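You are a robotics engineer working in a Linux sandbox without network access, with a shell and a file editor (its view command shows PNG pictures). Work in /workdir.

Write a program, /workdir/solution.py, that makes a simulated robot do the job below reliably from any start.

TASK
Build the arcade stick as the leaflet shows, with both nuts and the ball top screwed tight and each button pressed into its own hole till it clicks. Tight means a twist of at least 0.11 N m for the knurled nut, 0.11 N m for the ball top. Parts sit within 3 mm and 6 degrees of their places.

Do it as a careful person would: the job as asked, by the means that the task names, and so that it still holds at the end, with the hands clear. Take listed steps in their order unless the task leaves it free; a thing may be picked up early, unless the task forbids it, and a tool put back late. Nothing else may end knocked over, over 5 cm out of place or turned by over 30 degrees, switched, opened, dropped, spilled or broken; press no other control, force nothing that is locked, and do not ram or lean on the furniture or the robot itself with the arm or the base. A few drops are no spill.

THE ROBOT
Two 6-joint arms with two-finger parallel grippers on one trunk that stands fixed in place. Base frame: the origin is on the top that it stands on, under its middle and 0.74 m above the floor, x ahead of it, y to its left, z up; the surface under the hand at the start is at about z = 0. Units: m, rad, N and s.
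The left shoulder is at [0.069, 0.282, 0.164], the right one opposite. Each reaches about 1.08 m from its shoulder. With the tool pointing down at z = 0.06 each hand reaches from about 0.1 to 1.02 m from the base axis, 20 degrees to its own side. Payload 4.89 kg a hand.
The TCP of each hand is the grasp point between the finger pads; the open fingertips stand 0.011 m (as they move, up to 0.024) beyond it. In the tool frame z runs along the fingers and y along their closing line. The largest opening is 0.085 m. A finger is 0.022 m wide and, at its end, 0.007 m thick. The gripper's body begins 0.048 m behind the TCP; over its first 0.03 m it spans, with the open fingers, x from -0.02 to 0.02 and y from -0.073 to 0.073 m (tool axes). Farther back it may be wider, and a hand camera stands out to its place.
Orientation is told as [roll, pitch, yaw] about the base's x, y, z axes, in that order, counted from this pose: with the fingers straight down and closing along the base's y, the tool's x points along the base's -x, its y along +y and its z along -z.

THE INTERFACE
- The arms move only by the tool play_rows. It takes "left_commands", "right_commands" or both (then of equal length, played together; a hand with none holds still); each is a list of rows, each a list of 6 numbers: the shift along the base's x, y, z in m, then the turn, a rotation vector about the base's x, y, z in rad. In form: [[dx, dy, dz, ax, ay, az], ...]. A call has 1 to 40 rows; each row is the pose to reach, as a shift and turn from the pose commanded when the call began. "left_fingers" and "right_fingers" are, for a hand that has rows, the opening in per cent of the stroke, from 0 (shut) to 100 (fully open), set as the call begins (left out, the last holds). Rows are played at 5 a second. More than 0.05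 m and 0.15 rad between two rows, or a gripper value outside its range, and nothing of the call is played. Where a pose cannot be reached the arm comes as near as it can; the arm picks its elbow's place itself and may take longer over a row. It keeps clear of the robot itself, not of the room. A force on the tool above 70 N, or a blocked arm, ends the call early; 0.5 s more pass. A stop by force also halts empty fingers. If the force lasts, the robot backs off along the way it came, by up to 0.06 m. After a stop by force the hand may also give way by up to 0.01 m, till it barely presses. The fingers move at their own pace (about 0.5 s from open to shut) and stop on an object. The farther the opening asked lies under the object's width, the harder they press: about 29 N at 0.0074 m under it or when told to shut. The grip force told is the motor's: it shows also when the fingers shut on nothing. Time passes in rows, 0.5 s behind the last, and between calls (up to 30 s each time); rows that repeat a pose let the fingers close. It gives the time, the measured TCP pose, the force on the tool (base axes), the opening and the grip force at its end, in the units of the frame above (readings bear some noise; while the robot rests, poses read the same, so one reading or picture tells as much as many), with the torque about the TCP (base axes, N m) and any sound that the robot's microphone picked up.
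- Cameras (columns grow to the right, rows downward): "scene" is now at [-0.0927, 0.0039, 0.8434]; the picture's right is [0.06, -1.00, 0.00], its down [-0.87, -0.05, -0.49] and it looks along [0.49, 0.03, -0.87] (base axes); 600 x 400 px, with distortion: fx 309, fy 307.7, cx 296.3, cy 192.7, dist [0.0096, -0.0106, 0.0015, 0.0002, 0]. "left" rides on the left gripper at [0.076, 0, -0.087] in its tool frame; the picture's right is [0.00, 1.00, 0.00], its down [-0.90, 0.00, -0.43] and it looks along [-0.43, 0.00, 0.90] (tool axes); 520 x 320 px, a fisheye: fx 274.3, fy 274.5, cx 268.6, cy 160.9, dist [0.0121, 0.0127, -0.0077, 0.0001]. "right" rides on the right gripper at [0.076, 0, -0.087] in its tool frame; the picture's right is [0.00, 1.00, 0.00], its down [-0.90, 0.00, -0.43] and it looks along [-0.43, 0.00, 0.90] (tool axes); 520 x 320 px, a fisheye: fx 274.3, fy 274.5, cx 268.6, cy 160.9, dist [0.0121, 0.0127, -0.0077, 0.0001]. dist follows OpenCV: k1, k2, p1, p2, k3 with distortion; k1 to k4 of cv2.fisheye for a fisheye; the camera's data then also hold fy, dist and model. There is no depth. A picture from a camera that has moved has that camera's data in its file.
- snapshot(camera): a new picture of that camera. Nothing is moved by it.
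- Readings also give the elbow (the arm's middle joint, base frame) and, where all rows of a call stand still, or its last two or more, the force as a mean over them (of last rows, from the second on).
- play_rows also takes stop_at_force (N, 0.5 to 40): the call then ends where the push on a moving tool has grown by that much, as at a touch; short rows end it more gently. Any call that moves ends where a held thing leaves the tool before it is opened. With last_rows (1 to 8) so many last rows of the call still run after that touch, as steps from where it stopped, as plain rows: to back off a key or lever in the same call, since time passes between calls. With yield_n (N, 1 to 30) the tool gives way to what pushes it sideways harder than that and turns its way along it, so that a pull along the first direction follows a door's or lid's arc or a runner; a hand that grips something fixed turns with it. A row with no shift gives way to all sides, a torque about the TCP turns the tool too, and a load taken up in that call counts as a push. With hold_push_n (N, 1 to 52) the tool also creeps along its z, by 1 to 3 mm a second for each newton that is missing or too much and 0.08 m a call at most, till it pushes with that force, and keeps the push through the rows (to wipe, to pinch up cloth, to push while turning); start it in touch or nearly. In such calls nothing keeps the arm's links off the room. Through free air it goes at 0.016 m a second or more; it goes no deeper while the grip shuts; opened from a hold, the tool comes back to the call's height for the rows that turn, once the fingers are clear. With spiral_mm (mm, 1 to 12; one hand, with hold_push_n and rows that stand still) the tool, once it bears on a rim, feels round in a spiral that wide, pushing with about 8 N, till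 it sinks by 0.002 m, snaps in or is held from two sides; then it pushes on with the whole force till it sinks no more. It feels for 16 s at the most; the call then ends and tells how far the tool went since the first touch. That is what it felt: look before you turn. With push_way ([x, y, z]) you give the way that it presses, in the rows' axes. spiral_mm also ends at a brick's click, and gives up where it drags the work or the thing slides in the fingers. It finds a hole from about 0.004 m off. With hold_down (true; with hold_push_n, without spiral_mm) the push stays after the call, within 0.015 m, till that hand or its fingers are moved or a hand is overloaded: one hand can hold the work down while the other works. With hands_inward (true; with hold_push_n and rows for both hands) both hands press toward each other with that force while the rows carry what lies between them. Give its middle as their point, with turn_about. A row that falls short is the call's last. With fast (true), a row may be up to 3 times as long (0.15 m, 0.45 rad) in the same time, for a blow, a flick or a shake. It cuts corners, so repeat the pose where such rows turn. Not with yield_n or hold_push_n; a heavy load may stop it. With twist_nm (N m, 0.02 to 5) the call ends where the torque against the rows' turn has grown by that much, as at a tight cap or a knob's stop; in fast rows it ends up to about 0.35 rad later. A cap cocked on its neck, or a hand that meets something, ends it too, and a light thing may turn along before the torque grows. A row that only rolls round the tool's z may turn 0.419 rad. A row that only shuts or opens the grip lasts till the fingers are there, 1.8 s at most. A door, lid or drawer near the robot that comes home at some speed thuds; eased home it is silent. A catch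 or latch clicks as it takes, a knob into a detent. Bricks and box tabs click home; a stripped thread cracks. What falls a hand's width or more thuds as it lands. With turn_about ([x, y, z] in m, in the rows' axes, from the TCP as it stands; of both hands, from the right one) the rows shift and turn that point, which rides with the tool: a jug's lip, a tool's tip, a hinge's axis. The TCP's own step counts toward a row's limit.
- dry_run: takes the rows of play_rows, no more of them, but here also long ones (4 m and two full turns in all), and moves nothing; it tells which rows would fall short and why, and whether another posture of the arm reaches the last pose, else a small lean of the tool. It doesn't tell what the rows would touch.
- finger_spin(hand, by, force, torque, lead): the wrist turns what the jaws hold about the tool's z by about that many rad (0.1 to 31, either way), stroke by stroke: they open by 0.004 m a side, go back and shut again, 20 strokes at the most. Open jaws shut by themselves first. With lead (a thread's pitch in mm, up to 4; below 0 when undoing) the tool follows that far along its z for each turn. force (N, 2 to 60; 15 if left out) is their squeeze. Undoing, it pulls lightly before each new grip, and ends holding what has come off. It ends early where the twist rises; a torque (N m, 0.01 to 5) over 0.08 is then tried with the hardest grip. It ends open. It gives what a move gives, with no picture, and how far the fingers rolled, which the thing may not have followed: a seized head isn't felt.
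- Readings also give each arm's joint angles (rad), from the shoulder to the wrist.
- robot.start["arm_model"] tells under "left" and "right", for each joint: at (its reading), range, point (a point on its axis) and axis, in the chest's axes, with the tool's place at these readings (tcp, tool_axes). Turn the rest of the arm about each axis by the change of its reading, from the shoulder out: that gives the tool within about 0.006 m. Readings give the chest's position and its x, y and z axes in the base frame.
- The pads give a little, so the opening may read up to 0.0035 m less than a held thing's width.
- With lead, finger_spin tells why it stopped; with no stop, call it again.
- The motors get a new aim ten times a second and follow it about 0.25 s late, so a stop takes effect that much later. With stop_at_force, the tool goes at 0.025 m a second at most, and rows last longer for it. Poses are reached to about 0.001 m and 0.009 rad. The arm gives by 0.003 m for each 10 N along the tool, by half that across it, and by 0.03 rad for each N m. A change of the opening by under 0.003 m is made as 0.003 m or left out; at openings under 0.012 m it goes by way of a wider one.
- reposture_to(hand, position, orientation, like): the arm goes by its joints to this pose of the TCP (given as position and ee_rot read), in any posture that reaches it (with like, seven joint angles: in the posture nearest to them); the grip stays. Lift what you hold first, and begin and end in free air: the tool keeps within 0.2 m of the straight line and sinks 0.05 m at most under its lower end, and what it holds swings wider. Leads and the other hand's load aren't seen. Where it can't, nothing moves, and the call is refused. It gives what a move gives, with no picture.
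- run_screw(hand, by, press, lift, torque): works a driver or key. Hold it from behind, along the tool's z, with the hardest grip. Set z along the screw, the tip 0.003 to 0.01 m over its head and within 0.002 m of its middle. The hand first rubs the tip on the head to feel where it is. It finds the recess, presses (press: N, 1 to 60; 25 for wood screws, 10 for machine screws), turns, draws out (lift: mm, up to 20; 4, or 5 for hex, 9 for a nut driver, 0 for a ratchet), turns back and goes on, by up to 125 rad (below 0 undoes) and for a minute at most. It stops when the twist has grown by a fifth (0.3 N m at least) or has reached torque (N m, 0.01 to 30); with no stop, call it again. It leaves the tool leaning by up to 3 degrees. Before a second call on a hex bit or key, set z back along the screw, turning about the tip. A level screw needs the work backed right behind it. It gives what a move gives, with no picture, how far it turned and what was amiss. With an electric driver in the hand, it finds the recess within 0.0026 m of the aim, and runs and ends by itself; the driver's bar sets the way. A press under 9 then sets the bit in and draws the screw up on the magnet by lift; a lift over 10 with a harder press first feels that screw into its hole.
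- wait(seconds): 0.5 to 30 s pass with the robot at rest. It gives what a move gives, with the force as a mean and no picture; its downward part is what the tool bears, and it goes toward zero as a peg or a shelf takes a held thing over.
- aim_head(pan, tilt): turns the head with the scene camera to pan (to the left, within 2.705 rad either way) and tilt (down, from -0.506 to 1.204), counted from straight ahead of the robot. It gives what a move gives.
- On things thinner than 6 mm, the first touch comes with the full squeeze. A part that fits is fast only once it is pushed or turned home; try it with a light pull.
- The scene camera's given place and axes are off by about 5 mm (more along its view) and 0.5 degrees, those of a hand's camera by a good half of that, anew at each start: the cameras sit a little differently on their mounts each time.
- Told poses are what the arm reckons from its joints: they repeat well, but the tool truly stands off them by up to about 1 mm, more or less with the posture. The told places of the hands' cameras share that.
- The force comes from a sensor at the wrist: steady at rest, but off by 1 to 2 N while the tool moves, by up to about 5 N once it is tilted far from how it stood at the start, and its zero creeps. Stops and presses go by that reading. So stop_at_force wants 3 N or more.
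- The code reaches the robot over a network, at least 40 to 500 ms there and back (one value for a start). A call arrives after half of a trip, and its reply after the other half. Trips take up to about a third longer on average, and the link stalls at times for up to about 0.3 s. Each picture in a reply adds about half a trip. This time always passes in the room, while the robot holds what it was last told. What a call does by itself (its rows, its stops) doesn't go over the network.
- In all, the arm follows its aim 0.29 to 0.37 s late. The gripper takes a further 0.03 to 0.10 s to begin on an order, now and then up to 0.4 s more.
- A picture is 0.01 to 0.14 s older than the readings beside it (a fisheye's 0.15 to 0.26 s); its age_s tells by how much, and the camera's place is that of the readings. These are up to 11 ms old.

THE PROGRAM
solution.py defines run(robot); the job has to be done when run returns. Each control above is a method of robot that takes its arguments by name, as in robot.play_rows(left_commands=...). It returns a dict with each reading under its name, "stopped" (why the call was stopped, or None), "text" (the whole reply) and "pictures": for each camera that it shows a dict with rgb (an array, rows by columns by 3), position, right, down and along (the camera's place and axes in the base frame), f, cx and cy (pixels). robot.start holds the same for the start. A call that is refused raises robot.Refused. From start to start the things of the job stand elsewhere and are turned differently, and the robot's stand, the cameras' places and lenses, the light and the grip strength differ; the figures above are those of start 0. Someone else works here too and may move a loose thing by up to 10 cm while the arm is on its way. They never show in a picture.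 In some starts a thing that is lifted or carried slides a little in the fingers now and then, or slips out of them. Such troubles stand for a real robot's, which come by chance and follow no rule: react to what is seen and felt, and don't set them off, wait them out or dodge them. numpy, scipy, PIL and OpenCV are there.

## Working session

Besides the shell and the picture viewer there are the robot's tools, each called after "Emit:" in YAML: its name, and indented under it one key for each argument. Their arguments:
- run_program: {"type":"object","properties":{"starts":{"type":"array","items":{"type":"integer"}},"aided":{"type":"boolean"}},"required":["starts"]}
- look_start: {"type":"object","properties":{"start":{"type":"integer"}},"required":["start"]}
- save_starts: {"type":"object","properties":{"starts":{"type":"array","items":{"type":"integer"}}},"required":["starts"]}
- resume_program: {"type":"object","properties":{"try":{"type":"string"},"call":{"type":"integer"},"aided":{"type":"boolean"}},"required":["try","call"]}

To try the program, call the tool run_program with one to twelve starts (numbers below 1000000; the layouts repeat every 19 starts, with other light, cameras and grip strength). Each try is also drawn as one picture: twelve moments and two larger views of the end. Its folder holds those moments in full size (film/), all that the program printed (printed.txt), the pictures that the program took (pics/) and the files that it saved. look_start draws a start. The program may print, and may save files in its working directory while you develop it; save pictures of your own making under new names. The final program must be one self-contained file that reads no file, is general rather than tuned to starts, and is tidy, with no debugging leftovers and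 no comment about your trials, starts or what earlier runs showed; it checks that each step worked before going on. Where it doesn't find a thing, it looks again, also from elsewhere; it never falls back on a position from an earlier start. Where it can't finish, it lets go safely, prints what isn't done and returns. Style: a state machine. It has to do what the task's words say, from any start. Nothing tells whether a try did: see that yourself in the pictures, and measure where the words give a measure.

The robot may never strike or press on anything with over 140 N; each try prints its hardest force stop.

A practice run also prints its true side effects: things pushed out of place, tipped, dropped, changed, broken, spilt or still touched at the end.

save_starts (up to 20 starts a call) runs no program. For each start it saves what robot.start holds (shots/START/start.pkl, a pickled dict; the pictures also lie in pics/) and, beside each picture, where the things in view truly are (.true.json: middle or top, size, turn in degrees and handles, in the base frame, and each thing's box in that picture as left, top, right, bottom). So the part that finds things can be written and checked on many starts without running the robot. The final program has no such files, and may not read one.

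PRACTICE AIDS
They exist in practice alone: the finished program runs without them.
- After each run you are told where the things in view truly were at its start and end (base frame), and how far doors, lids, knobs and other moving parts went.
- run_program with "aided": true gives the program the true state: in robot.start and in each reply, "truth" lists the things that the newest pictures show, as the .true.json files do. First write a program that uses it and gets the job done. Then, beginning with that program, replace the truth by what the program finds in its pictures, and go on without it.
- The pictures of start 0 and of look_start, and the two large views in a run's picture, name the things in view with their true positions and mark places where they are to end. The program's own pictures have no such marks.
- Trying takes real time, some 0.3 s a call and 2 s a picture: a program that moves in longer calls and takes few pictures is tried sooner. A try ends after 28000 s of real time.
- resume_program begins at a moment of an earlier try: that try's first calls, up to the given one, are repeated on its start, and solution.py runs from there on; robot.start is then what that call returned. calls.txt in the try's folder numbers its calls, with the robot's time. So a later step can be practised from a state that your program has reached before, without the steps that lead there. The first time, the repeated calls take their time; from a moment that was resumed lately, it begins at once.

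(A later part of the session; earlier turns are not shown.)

```bash
cd /workdir; ls; ls dev; wc -l dev/s*.py
```

```text
__pycache__
a.png
b.png
c.png
dev
m1.png
m2.png
pics
runs
shots
solution.py
start0
tmp
base.py
build.sh
cal0_left.pkl
cal0_right.pkl
calib0.py
devjob.py
e1.py
e2.py
e3.py
e4.py
ed.py
last.sh
lg.sh
old
pv.py
s1_core.py
s2_parts.py
s3_room.py
s4_arm.py
s5_plan.py
s6_job.py
s9_dev.py
t1.py
t2.py
table.py
vis.py
x1.py
zoom.py
   306 dev/s1_core.py
   271 dev/s2_parts.py
   275 dev/s3_room.py
   237 dev/s4_arm.py
   213 dev/s5_plan.py
   603 dev/s6_job.py
    97 dev/s9_dev.py
  2002 total
```

```bash
cd /workdir; cat dev/s3_room.py
```

```text
# ---------------------------------------------------------------- the workplace

CELL = 2 * MM
CORNER = np.array([-0.10, -0.80])
CELLS = np.stack(np.broadcast_arrays(CORNER[0] + CELL * np.arange(480)[:, None],
                                     CORNER[1] + CELL * np.arange(800)[None, :], 0.0), -1)

# Measured from the tray's middle: what bounds the bench, and the leaflet that leans on the back wall.
BENCH_HALF, BACK_WALL = 0.59, 0.35
LEAFLET_FOOT, LEAFLET_HALF, LEAFLET_SLOPE, LEAFLET_TOP = 0.155, 0.215, 1.98, 0.27
# How high the cloth's folds rise, and how near to the trunk a hand can take a thing.
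CLOTH_TOP, NEAREST = 0.058, 0.03
# Where the axes of the arm's links may go, clear of the rack on the left and of the sill on the right.
LINK_LEFT, LINK_RIGHT, LINK_AHEAD, LINK_RADIUS = 0.525, -0.51, 0.28, 0.065
# The sill's front face, and how far the forearm's end, which is thicker than the links, keeps from it.
SILL_FRONT, SILL_HEIGHTS, SILL_GAP = -0.563, (0.25, 0.29), 0.08


def height_at(relief, points):
    cells = np.clip(np.round((points[..., :2] - CORNER) / CELL).astype(int), 0, np.array(relief.shape) - 1)
    return relief[cells[..., 0], cells[..., 1]]


def built_up(relief, blocks):
    """The relief with upright blocks on it, each as wide and as high as its points."""
    layer = np.zeros_like(relief)
    for points in sorted(blocks, key=lambda points: points[:, 2].max()):
        corners = cv2.convexHull(((points[:, 1::-1] - CORNER[::-1]) / CELL * 16).astype(np.int32))
        cv2.fillConvexPoly(layer, corners, float(points[:, 2].max()), shift=4)
    return np.maximum(relief, layer)


def widened(relief, margin):
    size = 2 * round(margin / CELL) + 1
    return cv2.dilate(relief, cv2.getStructuringElement(cv2.MORPH_ELLIPSE, (size, size)))


def blocks_of(sighting):
    return [sighting.middle + block @ sighting.axes.T for block in sighting.kind.blocks]


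def apart(first, second):
    return float(np.linalg.norm((first - second)[:2]))


class Room:
    """What is known of the bench: the tray, the case with what is on it, the cloth and the loose parts."""

    def __init__(self, tray, case, bases):
        self.case, self.bases = case, bases
        self.fitted, self.filled, self.loose = [], set(), []
        self.mislaid = None
        self.cloth = np.zeros(CELLS.shape[:2], np.uint8)
        self.set_tray(tray)

    def set_tray(self, tray):
        self.tray = tray
        x, y = np.moveaxis(((CELLS - tray.middle) @ tray.axes)[..., :2], -1, 0)
        within = np.minimum(TRAY.half[0] - np.abs(x), TRAY.half[1] - np.abs(y))
        self.floor = np.where(within > 0, TRAY.floor, 0.0).astype(np.float32)
        ground = np.where((within > 0) & (within < TRAY.rim_width), TRAY.rim, self.floor)
        x, y = np.moveaxis((CELLS - tray.middle)[..., :2], -1, 0)
        leaflet = np.clip((x - LEAFLET_FOOT) * LEAFLET_SLOPE + 0.02, 0, LEAFLET_TOP)
        ground = np.where((np.abs(y) < LEAFLET_HALF) & (x > LEAFLET_FOOT), leaflet, ground)
        ground = np.where((np.abs(y) > BENCH_HALF) | (x > BACK_WALL), 2.0, ground)
        posts = [tray.middle + tray.axes @ [px, py, 0.0] + circle(radius, top) for px, py, radius, top in TRAY.pegs]
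        posts += [at_height(base, 0.0) + circle(0.078, 0.22) for base in self.bases] + [circle(0.05, 0.22)]
        self.ground = built_up(ground.astype(np.float32), posts)

    def on_case(self, local):
        """A point given over the panel, in the case's axes."""
        return placed(self.case, local[:2], local[2])

    def fixed_relief(self):
        """The height everywhere of all but the loose things."""
        blocks = [placed(self.case, CASE_HALF * [[1, 1], [-1, 1], [-1, -1], [1, -1]])]
        blocks += [self.on_case([*(WELL + [0, reach]), 0]) + circle(2 * MM, STUD_HEIGHT)
                   for reach in (-STUD_REACH, STUD_REACH)]
        for kind, local in self.fitted:
            blocks += blocks_of(Sighting(kind, self.on_case(local), yawed(self.case[3]), 1.0))
        return built_up(self.ground, blocks)

    def relief(self, without=None):
        """The height everywhere of everything, but for what was seen where the sighting `without` is."""
        cloth = cv2.morphologyEx(self.cloth, cv2.MORPH_CLOSE, np.ones((11, 11)))
        folds = 3 * cv2.distanceTransform(cloth, cv2.DIST_L2, 3) * CELL + 0.006 * cloth
        relief = np.maximum(self.fixed_relief(), np.minimum(CLOTH_TOP, folds))
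        others = [seen for seen in self.loose if seen.score > 0.45
                  and (without is None or apart(seen.middle, without.middle) > without.kind.span)]
        return built_up(relief, [block for seen in others for block in blocks_of(seen)])

    def overreach(self, links):
        """How far the arm's links lie beyond the space that is free for them."""
        if links is None:
            return 1.0
        local = links[1:] - self.tray.middle
        x, y, z = local.T
        slope = unit(np.array([1.0, 0.0, LEAFLET_SLOPE]))
        up = np.clip((local - [LEAFLET_FOOT, 0, 0]) @ slope, 0, LEAFLET_TOP / slope[2])
        on_leaflet = up[:, None] * slope + local.clip([LEAFLET_FOOT, -LEAFLET_HALF, 0], [LEAFLET_FOOT, LEAFLET_HALF, 0])
        from_sill = math.hypot(y[3] - SILL_FRONT, z[3] - np.clip(z[3], *SILL_HEIGHTS))
        return max(0.0, y.max() - LINK_LEFT, LINK_RIGHT - y.min(), x.max() - LINK_AHEAD, 0.09 - z.min(),
                   LINK_RADIUS - np.linalg.norm(local - on_leaflet, axis=1).min(), SILL_GAP - from_sill)

    def over_case(self, point):
        return bool((np.abs(localised(self.case, point)) < CASE_HALF).all())

    def hole_at(self, point):
        """The name of the empty hole under this point, if there is one."""
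        return next((name for name in HOLES if name not in self.filled
                     and np.linalg.norm(localised(self.case, point) - hole(name)) < 0.007), None)

    def supports(self, kind, point):
        """The heights of what a part at this point may rest on."""
        if self.over_case(point):
            sunk = [PANEL_Z - 0.019] if kind in BUTTONS.values() and self.hole_at(point) else []
            return [PANEL_Z, PANEL_Z + (-0.022 if kind is LEVER else 0.0025)] + sunk
        heights = [float(height_at(self.floor, point))]
        if kind is WASHER and apart(point, self.tray.middle + self.tray.axes @ TRAY.pedestal) < 0.02:
            return [TRAY.pedestal[2]] + heights
        near = height_at(self.ground, point + circle(0.004, 0.0))
        return heights + [TRAY.rim] * bool(np.isclose(near, TRAY.rim).any())

    # -- looking

    def vetted(self, seen):
        """The sighting, without its score if it is the rim or a peg that looks like a toppled part."""
        buried = height_at(self.ground, seen.middle + circle(2.5 * MM, 0.0, 8)).max() > seen.middle[2] - MM
        return seen._replace(score=0.0) if buried and seen.axes[2, 2] < 0.9 and seen.kind is not WASHER else seen

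    def recognise(self, kind, views, guess, thorough):
        """The best fit among the ways in which the part may rest about here."""
        sight = unit(guess.middle - views[-1].eye)
        ways = [guess.axes if kind in (LEVER, BALL) else np.eye(3)]
        for tilt in kind.tilts if thorough else ():
            ways += [leaning(yaw, tilt) for yaw in np.radians(np.arange(0, 360, 30 if tilt < 3 else 360))]
        fits = []
        for floor, axes in itertools.product(self.supports(kind, guess.middle), ways):
            middle = guess.middle + sight * (floor + kind.rest(axes[:, 2]) - guess.middle[2]) / sight[2]
            turning = kind is LEVER or abs(axes[2, 2]) < 0.9 and kind is not BALL
            moves = freedom((5, 5, 2 * (kind is BALL and len(views) > 1)), (0, 0, 10 * turning))
            seen = self.vetted(fit(kind, views, middle, axes, moves, (7, 4, 2, 2)))
            fits.append((seen.score + 0.06 * (axes[2, 2] > 0.9), len(fits), seen))
        return max(fits)[2]

    def identify(self, lead, views, kinds, least):
        """The part as near views show it, or None if they show nothing or another of these kinds."""
        guess = self.recognise(lead.kind, views[-1:], lead, False)
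        rivals = [self.recognise(kind, views, start, True) for kind in set(kinds) if kind.colour == lead.kind.colour
                  for start in (lead, guess)]
        seen = max(rivals, key=lambda seen: seen.score)
        if seen.score < 0.55 and lead.kind is self.mislaid and len(lead.kind.tilts):
            tilts = (30, 65) if lead.kind is WASHER else (30, 65, 115, 150)
            moves = freedom((5, 5, 5), (15, 15, 15))
            for yaw, tilt in itertools.product(np.radians(np.arange(0, 360, 45)), np.radians(tilts)):
                propped = self.vetted(fit(lead.kind, views, seen.middle, leaning(yaw, tilt), moves, (7, 4, 3, 2, 2)))
                rivals.append(propped._replace(score=propped.score - 0.1))
            seen = max(rivals, key=lambda seen: seen.score)
        fair = seen.kind is lead.kind and seen.score > least and any(has_colour(view, seen) for view in views)
        return seen if fair else None

    def on_spot(self, view, kind, seat, most):
        """The part if the view shows it at its seat or up to `most` over it, else None."""
        moves = freedom((1, 1, 0), (0, 0, 1)) if kind is LEVER else freedom((0.4, 0.4, 3))
        fits = [fit(kind, [view], seat + rise * UP, yawed(self.case[3]), moves, (4, 3, 2))
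                for rise in np.arange(0, most + MM, 3.2 * MM)]
        fits = [seen for seen in fits if apart(seen.middle, seat) < 2 * MM and seen.middle[2] > seat[2] - 5 * MM
                and seen.score > 0.45 and has_colour(view, seen)]
        return max(fits, key=lambda seen: seen.score - 3 * (seen.middle[2] - seat[2]), default=None)

    def notice(self, view, kinds):
        """Notes the parts of these kinds that the view shows, and where the cloth lies."""
        middle = view.eye + np.clip(view.on_plane(view.centre, 0.0) - view.eye, -0.2, 0.2)
        flat, _, pixels = view.plan_view(view.rgb, at_height(middle, 0.02), (0.3, 0.3), 1.5 * MM)
        fixed = self.fixed_relief()

        def open_spots(kind, strength, least, count, rise):
            """The strongest spots, at this height over the bench or, for a mislaid part, over the case."""
            spots = []
            for peak in peaks(strength * view.shows(pixels), 6, least, 80):
                high = view.on_plane(pixels[peak], PANEL_Z + rise)
                spots.append(high if kind is self.mislaid and self.over_case(high)
                             else view.on_plane(pixels[peak], TRAY.floor + rise))
            return [spot for spot in spots if self.is_open(view, kind, spot, fixed)][:count]

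        self.loose = [self.seen_again(view, old) if self.is_open(view, old.kind, old.middle, fixed) else old
                      for old in self.loose]
        self.loose = [seen for seen in self.loose if seen.score > 0.3]
        for kind in sorted(set(kinds) - {LEVER}, key=lambda kind: kind.name):
            strength = blobs(tint(flat, kind.colour), min(kind.radius, 0.014) * 0.7 / (1.5 * MM))
            for spot in open_spots(kind, strength, 0.035, 10 if kind is self.mislaid else 5, max(kind.foot, 0.008)):
                guess = Sighting(kind, spot, np.eye(3), 0.0)
                seen = self.recognise(kind, [view], guess, False)
                self.note(view, seen if seen.score > 0.65 else self.recognise(kind, [view], guess, True), fixed)
        if LEVER in kinds:
            holes = open_spots(LEVER, blobs(tint(flat, "black"), 1.5), 0.06, 25, LEVER.foot)
            for first, second in itertools.combinations(holes, 2):
                if abs(np.linalg.norm(first - second) - 2 * STUD_REACH) < 0.005:
                    axes = yawed(math.atan2(*(first - second)[1::-1]) + math.pi / 2)
                    guess = Sighting(LEVER, (first + second) / 2, axes, 0.0)
                    self.note(view, self.recognise(LEVER, [view], guess, False), fixed)
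        self.note_cloth(view)

    def seen_again(self, view, old):
        """The sighting, weighed with what this view shows there."""
        if view.shows(view.pixels(old.middle + old.kind.points[::7] @ old.axes.T)).mean() < 0.8:
            return old
        new = fit(old.kind, [view], old.middle, old.axes, freedom((3, 3, 0), (0, 0, 3)), (5, 3, 2))
        score = new.score * has_colour(view, new)
        return (new if score > 0.6 else old)._replace(score=(old.score + score) / 2)

    def is_open(self, view, kind, point, fixed):
        """Whether such a part may lie at this point, and the view reaches it past all that is fixed."""
        if self.over_case(point):
            behind = view.on_plane(view.pixels(point), PANEL_Z)
            if kind is not self.mislaid or kind.colour == "black" and self.hole_at(behind):
                return False
            point = at_height(point, max(point[2], PANEL_Z))
        sight = point + (view.eye - point) * np.linspace(0, 0.8, 30)[:, None]
        return bool(np.linalg.norm(view.eye - point) < 0.45 and point[0] > NEAREST
                    and (height_at(fixed, sight) < sight[:, 2] + 0.004).all())

    def note(self, view, seen, fixed):
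        """Keeps a fair sighting, unless as good a one is known there."""
        same = [old for old in self.loose if old.kind is seen.kind and apart(old.middle, seen.middle) < 0.014]
        least = 0.4 if seen.axes[2, 2] > 0.9 or seen.kind is self.mislaid else 0.5
        if (seen.score > max([least] + [old.score + 0.2 for old in same]) and has_colour(view, seen)
                and self.is_open(view, seen.kind, seen.middle, fixed)):
            self.forget(seen.middle, seen.kind)
            self.loose.append(seen._replace(score=0.9 * seen.score))

    def forget(self, point, kind=None):
        self.loose = [old for old in self.loose if apart(old.middle, point) >= 0.014 or kind not in (None, old.kind)]

    def note_cloth(self, view):
        pixels = view.pixels(CELLS + 0.008 * UP)
        rgb = sample(view.rgb, pixels)
        steep = np.linalg.norm(CELLS[..., :2] - view.eye[:2], axis=-1) < 0.8 * view.eye[2]
        shown = steep & view.shows(pixels) & (tint(rgb, "red") < 0.5)
        self.cloth[shown] = tint(rgb, "teal")[shown] > 0.3
        self.cloth = cv2.morphologyEx(self.cloth, cv2.MORPH_OPEN, np.ones((3, 3)))

    def leads(self, kind):
        """The sightings of this kind, the most trustworthy first."""
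        def trust(seen):
            rivals = [old.score for old in self.loose if apart(old.middle, seen.middle) < 0.014]
            return 2 * seen.score - max(rivals)

        return sorted((seen for seen in self.loose if seen.kind is kind), key=trust, reverse=True)


def shows_colour(view, colour, point):
    """Whether a button of this colour fills the hole under the point."""
    rgb = sample(view.rgb, view.pixels(point + circle(0.007, 0.0)))
    if colour == "white":
        return bool(np.median(rgb.min(1)) > 0.4 * np.percentile(view.rgb.min(2), 85))
    return bool(tint(rgb[None], colour).mean() > 0.5)


def has_colour(view, seen):
    """Whether the inside of the outline has the part's colour."""
    if seen.kind is LEVER:
        return True
    points, _, _ = seen.kind.outline(view, seen.middle, seen.axes)
    pixels = view.pixels(points[:48])
    rings = pixels.mean(0) + (pixels - pixels.mean(0)) * np.array([0.45, 0.6, 0.75, 1.35])[:, None, None]
    rgb = sample(view.rgb, rings)
    shade = tint(rgb, seen.kind.colour)
    if COLOURS[seen.kind.colour][1]:
        return shade[:3].mean() > 0.5
    balanced = rgb[:3] / view.cast()
    colourful = np.median(np.ptp(balanced, axis=-1) / (balanced.max(-1) + 20))
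    return colourful < 0.2 and np.mean(np.median(shade[:3], axis=0) > shade[3] + 0.12) > 0.5
```

```bash
cd /workdir; cat dev/s6_job.py | head -330
```

```text
# ---------------------------------------------------------------- the job

# Heights are those of the part's foot over the panel, in mm: where it meets the top of what it goes on or
# in, how low it must get in the fingers and how low it may, and where it ends. `push` is the force (N) at
# which lowering ends, `lead` the pitch (mm) of its thread. A step without a spot goes on the lever's shaft.
Step = namedtuple("Step", "kind hole spot entry inside lowest seat push lead")
STEPS = ([Step(LEVER, None, WELL, 0, -27.5, -33, -29.5, 4, 0)]
         + [Step(NUT, None, WELL + [0, reach], 9, 8.3, 5, 2.5, 4, 0.7) for reach in (-STUD_REACH, STUD_REACH)]
         + [Step(COVER, None, None, 44, 27, 0, 2.5, 7, 0), Step(WASHER, None, None, 44, 27, 3, 2.5, 5, 0),
            Step(BALL, None, None, 44, 42.6, 38, 35, 4, 1.0)]
         + [Step(BUTTONS[name], name, hole(name), 0, -3, -6.5, -20, 8, 0)
            for name in ("red", "yellow", "green", "start", "orange", "blue", "white")])
# The twist (N m) asked for, the least that will do where the pads slip, and how far (rad) a thread turns.
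TIGHT, LEAST_TIGHT, THREAD_TURN = 0.18, 0.14, (31.0, 46.0)
BUTTON_TOP, MOST_PUSH = 0.008, 55.0
MOST_TROUBLES, MOST_REGRIPS, MOST_TIME = 14, 10, 9000.0

# Views of the case (yaw, height, tilt), and of the bench from the tray's middle (x, y to the side, yaw, tilt).
CASE_VIEWS = ((0.0, 0.14, 0.4), (1.0, 0.13, 0.0), (-0.6, 0.11, 0.0), (-2.2, 0.13, 0.0),
              (0.4, 0.17, 0.25), (-1.4, 0.16, 0.0), (2.0, 0.16, 0.0), (0.0, 0.16, 0.0))
BENCH_VIEWS = ((0.12, 0.14, 0, 0.2), (0.12, 0.34, 0, 0.1), (-0.02, 0.36, 0, 0.35), (-0.06, 0.33, 0, 0.8),
               (-0.06, 0.14, 0, 0.35))
OTHER_VIEWS = ((-0.05, 0.0, 0, 0.6), (0.12, 0.0, 0, 0.2), (0.20, 0.33, 0, -0.2), (0.12, 0.36, -1.57, 0.5),
               (-0.05, 0.36, -1.2, 0.6), (-0.13, 0.20, -0.9, 0.8), (0.0, 0.22, -1.57, 0.3), (-0.10, 0.42, -0.5, 0.9),
               (0.08, 0.08, 2.4, 0.0), (0.02, 0.15, 1.57, 0.3))
# Where one hand shows the ball to the other, from the tray's middle, and how clearly its hole must show.
MEETING, CLEAR_HOLE = np.array([0.02, 0.0, 0.26]), 0.2


class Progress:
    """What has been tried and reached in the present step."""

    def __init__(self):
        self.troubles = 0
        self.target = self.last_place = self.lookouts = self.shun = None
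        self.refuted, self.vain_grasps, self.set_downs, self.ball_axis = [], [], [], UP
        self.plumb = self.hole_seen = self.placed = self.fast = False
        self.turned = 0.0

    def is_phantom(self, seen):
        """Whether more than one grasp has found nothing there."""
        return sum(apart(seen.middle, place) < 0.01 for place in self.vain_grasps) > 1

    def is_screwed_home(self):
        """Whether the part got tight after as many turns as its thread has."""
        return self.fast and THREAD_TURN[0] < self.turned < THREAD_TURN[1]


class Job:
    """The state machine. Each state does one thing, checks it, and returns the next state."""

    def __init__(self, robot):
        self.robot, self.reply, self.pictures = robot, dict(robot.start), dict(robot.start["pictures"])
        self.arms = [Arm(self, hand) for hand in HANDS]
        self.arm, self.room, self.planner = self.arms[0], None, None
        self.steps, self.shaft, self.progress = list(STEPS), WELL, Progress()

    def call(self, name, **arguments):
        try:
            reply = getattr(self.robot, name)(**arguments)
        except self.robot.Refused as refusal:
            raise Trouble(f"{name} was refused: {refusal}") from None
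        self.reply = {**self.reply, "stopped": None, **reply}
        self.pictures.update(reply.get("pictures") or {})

    def run(self):
        state = self.orient
        while state:
            state = self.advance(state)

    def advance(self, state):
        try:
            return state()
        except (Trouble, ValueError) as trouble:
            print(f"{state.__name__}: {trouble}")
            self.progress.troubles += 1
            hopeless = self.progress.troubles >= MOST_TROUBLES or self.reply["time"] > MOST_TIME
            return self.finish if hopeless else self.recover

    # -- helpers

    @property
    def step(self):
        return self.steps[0]

    @property
    def wanted(self):
        return [step.kind for step in self.steps]

    @property
    def spot(self):
        return self.shaft if self.step.spot is None else self.step.spot

    def over_spot(self, height):
        """The middle of the step's part when its foot is this many mm over the panel."""
        return self.room.on_case([*self.spot, height * MM + self.step.kind.foot])

    def other(self, arm):
        return self.arms[arm is self.arms[0]]

    def nearer(self, point):
        return self.arms[bool(point[1] < self.room.tray.middle[1])]

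    def try_go(self, arm, position, attitude, opening=None):
        way = self.planner.allows(arm, position, attitude) and self.planner.route(arm, position, attitude, opening)
        if way:
            arm.follow(way, opening)
        return bool(way)

    def go(self, arm, position, attitude, opening=None, rises=1):
        """Goes to the pose or, with `rises`, to the first clear one of so many over it."""
        if not any(self.try_go(arm, position + 0.015 * rise * UP, attitude, opening) for rise in range(rises)):
            raise Trouble(f"no way for the {arm.hand} arm")

    def park(self, arm):
        """Takes the hand to where it waits; from a place too tight to plan in, it first feels its way out."""
        home = self.planner.home(arm)
        if arm.miss((home, np.eye(3))) > 10 and not self.try_go(arm, home, np.eye(3)):
            arm.touch(at_height(arm.aim, max(arm.aim[2], home[2])), 12, 5 * MM)
            arm.touch(arm.aim + at_height(home - arm.aim, 0.0).clip(-0.08, 0.08), 12, 5 * MM)
            self.go(arm, home, np.eye(3))

    def use(self, arm):
        self.park(self.other(arm))
        self.arm = arm

    def scan(self):
        view = self.arm.look()
        self.room.notice(view, self.wanted)
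        return view

    def scan_from(self, x, y, yaw, tilt):
        arm = self.arm
        position = at_height(self.room.tray.middle + [x, y * arm.side, 0.0], 0.2)
        return self.scan() if self.try_go(arm, position, leaning(yaw * arm.side, tilt), STROKE) else None

    def locate_case(self, view):
        """Measures the case anew, for it slides when worked on; tells whether the view shows enough of it."""
        room = self.room
        outline = panel_outline(room.filled, not room.fitted)
        pose, edges = fit_panel(view, room.case, outline)
        if len(edges[0]) < 45:
            score, pose = search_panel(view, room.filled, not room.fitted, room.case, (0.26, 0.26))
            pose, edges = fit_panel(view, pose, outline)
            if score < 0.6 or len(edges[0]) < 60:
                return False
        room.case = pose
        return True

    def case_views(self):
        """Views of the whole panel, one after the other, with the case measured in each."""
        arm, shown = self.arm, False
        for height, attitude in itertools.product((0.15, 0.19), self.attitudes_across()):
            position = at_height(self.room.case, height) + 0.03 * attitude[:, 0]
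            if self.try_go(arm, position, attitude, None if arm.held else STROKE):
                view = arm.look()
                if self.locate_case(view):
                    shown = True
                    yield view
        if not shown:
            raise Trouble("the case is not in sight")

    def attitudes_across(self):
        """The hand's two attitudes in which the fingers close along the case's length, the easier one first."""
        position = at_height(self.room.case, 0.1)
        return sorted((yawed(self.room.case[3] + side * math.pi / 2) for side in (1, -1)),
                      key=lambda attitude: self.planner.effort(self.arm, position, attitude))

    def working_attitude(self):
        """The hand's attitude over the step's place: for a button, one that clears what is on the case, and
        for the washer in hand, one that holds it level."""
        arm, step, position = self.arm, self.step, at_height(self.over_spot(0), 0.088)
        reliefs = self.planner.reliefs()
        lean = upright_axes(arm.held.axes[:, 2] if arm.held and step.kind is WASHER else UP).T
        attitudes = [yawed(k * math.pi / 12) for k in range(24)] if step.hole else self.attitudes_across()

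        def cost(attitude):
            near = crowding(reliefs, swept(position, attitude, step.kind.width + 0.01)) if step.hole else 0.0
            barred = not self.planner.allows(arm, position, attitude)
            return near + self.planner.effort(arm, position, attitude) + 20 * barred

        return min((attitude @ lean for attitude in attitudes), key=cost)

    def let_go(self, opening):
        self.arm.held = None
        self.arm.set_fingers(opening)

    # -- states: getting to know the bench

    def orient(self):
        """Finds the tray and the case with the head's camera."""
        view = View(self.pictures["scene"])
        tray = search_tray(view)
        score, case = search_panel(view, (), True, tray.middle, (0.3, 0.45))
        if tray.score < 0.45 or score < 0.7:
            turn_aside = self.progress.troubles % 3 - 1
            for arm in self.arms:
                arm.move([0.48, (0.28 + 0.03 * turn_aside) * arm.side, 0.34], np.eye(3))
            self.call("aim_head", pan=0.15 * turn_aside, tilt=1.05)
            self.call("snapshot", camera="scene")
            raise Trouble("the tray and the case are not both in sight")
        self.room = Room(tray, case, [arm.shoulder for arm in self.arms])
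        self.planner = Planner(self.room, self.arms)
        return self.calibrate

    def calibrate(self):
        """Measures how a hand's camera is mounted, on the case's holes and on the fingers."""
        arm = next(arm for arm in self.arms[::-1] if arm.mount is None)
        self.use(arm)
        self.park(arm)
        pictures, edges, biases, pose = [], [], [], self.room.case
        for yaw, height, tilt in CASE_VIEWS:
            position = at_height(pose, height) + (0.01 + 0.05 * tilt) * heading(yaw * arm.side)
            if len(pictures) < 4 and self.try_go(arm, position, leaning(yaw * arm.side, tilt), STROKE):
                view = arm.look()
                biases.append(view.eye - arm.attitude @ CAMERA_AT - arm.position)
                rough = search_panel(view, (), True, pose, (0.17, 0.17) if pictures else (0.26, 0.26))[1]
                rough, seen = fit_panel(view, rough, panel_outline((), True), free_height=True)
                if len(seen[0]) > 60:
                    pose, pictures, edges, attitude = rough, pictures + [view.picture], edges + [seen], arm.attitude
        if len(pictures) < 3:
            raise Trouble("the case is not in sight")
        pose, mount, miss = fit_mount(pictures, edges, pose)
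        if miss > 0.4:
            raise Trouble(f"the {arm.hand} camera's views of the case disagree")
        tray, shift = self.room.tray, at_height(pose - self.room.case, 0.0).clip(-0.035, 0.035)
        self.room.set_tray(tray._replace(middle=tray.middle + shift))
        self.room.case, arm.mount = pose, centred_mount(pictures, mount, attitude)
        arm.bias = at_height(np.mean(biases, axis=0), 0.0).clip(-2 * MM, 2 * MM)
        arm.sync()
        return self.survey

    def survey(self):
        """Looks over the arm's half of the bench."""
        views = [view for view in (self.scan_from(*place) for place in BENCH_VIEWS) if view]
        tray = self.room.tray
        if views:
            self.room.set_tray(fit(TRAY, views, tray.middle, tray.axes, freedom((8, 8, 0), (0, 0, 1)), (9, 6, 4, 2)))
        return self.calibrate if self.other(self.arm).mount is None else self.find

    # -- states: getting a part in hand

    def find(self):
        """Follows the best lead to the step's part, and measures the part from near by."""
        kind, progress = self.step.kind, self.progress
        leads = [lead for lead in self.room.leads(kind) if not progress.is_phantom(lead)
                 and all(apart(lead.middle, old) > 0.01 for old in progress.refuted)]
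        if not leads or leads[0].score < (0.35 if progress.lookouts == [] else 0.45):
            return self.search
        lead = leads[0]
        progress.refuted.append(lead.middle)
        if progress.last_place is None:
            progress.last_place = lead.middle
        seen = self.examine(lead)
        self.room.forget(lead.middle, kind)
        if seen is None or progress.is_phantom(seen):
            return self.find
        self.room.forget(seen.middle)
        self.room.loose.append(seen)
        progress.target, progress.last_place, progress.lookouts, progress.refuted = seen, seen.middle, None, []
        in_place = np.linalg.norm(seen.middle - self.over_spot(self.step.seat)) < 3 * MM and seen.axes[2, 2] > 0.9
        return self.judge if in_place else self.pick

    def examine(self, lead):
        """The part as three near views show it, or None if the lead was false."""
        kind, views = lead.kind, []
        standing = lead if kind is LEVER else lead._replace(axes=np.eye(3))
        for arm in (self.nearer(lead.middle), self.other(self.nearer(lead.middle))):
            self.use(arm)
            try:
                grasp, way = self.planner.best(arm, self.planner.grasps(arm, standing, self.progress.shun))
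                break
            except Trouble:
                continue
        else:
            return None
        for offset in ((0.025, 0.05, 0.01), (0.025, -0.05, 0.01), (0.05, 0, 0.02), (0, 0, 0.05)):
            if len(views) < 2 and self.try_go(arm, way[-1][0] + grasp.attitude @ offset, grasp.attitude, grasp.opening):
                views.append(self.scan())
        self.go(arm, way[-1][0], grasp.attitude, grasp.opening, rises=3)
        views.append(self.scan())
        near = [seen for seen in self.room.leads(kind) if apart(seen.middle, lead.middle) < 0.025]
        least = 0.38 if self.progress.troubles < 4 else 0.3
        seen = self.room.identify(near[0] if near else lead, views, self.wanted, least)
        if seen and kind is BALL:
            way_in, clear = max((ball_hole(view, seen.middle) for view in views), key=lambda found: found[1])
            seen = seen._replace(axes=upright_axes(-way_in if clear > CLEAR_HOLE else self.progress.ball_axis))
        return seen

    def search(self):
        """Looks from one more place: first about where the part was last, then all over the bench."""
        progress = self.progress
        if progress.lookouts is None:
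            last = self.room.tray.middle if progress.last_place is None else progress.last_place
            arm, (x, y, _) = self.nearer(last), last - self.room.tray.middle
            progress.lookouts = [(arm, x + ahead, abs(y) + aside, 0.0, tilt) for ahead, aside, tilt in
                                 ((0.04, 0, 0.1), (-0.03, 0.06, 0.35), (0.10, -0.06, 0.0))]
            progress.lookouts += [(each, *place) for each in (arm, self.other(arm))
                                  for place in BENCH_VIEWS + OTHER_VIEWS]
        if not progress.lookouts:
            progress.lookouts, progress.refuted, progress.vain_grasps = None, [], []
            self.room.mislaid = self.step.kind
            progress.troubles += 3
            raise Trouble(f"the {self.step.kind.name} is nowhere to be seen")
        arm, *place = progress.lookouts.pop(0)
        self.use(arm)
        self.scan_from(*place)
        return self.find

    def pick(self):
        """Takes the part, and checks that it is between the pads and comes up freely."""
        arm, progress, seen = self.arm, self.progress, self.progress.target
        grasp, way = self.planner.best(arm, self.planner.grasps(arm, seen, progress.shun))
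        arm.follow(way, grasp.opening)
        if lies_flat(seen):
            arm.pinch(grasp.position, seen.kind.width)
        else:
            arm.reach_in(grasp.position)
            arm.set_fingers(0.0)
        if abs(arm.width - seen.kind.width) > 2.5 * MM and (seen.axes[2, 2] > 0.9 or arm.width < 0.6 * seen.kind.width):
            progress.vain_grasps += [seen.middle] * (2 if seen.score < 0.5 else 1)
            raise Trouble(f"the fingers closed to {arm.width / MM:.1f} mm on the {seen.kind.name}")
        held = arm.to_hand(seen)
        arm.held, progress.fast = held._replace(middle=held.middle * [1, 0, 1]), False
        progress.plumb = grasp.attitude[2, 2] > 0.999 and abs(arm.width - seen.kind.width) < 2.2 * MM
        self.room.forget(seen.middle)
        if arm.touch(arm.aim + 0.008 * UP, 9, 4 * MM):
            self.let_go(grasp.opening)
```

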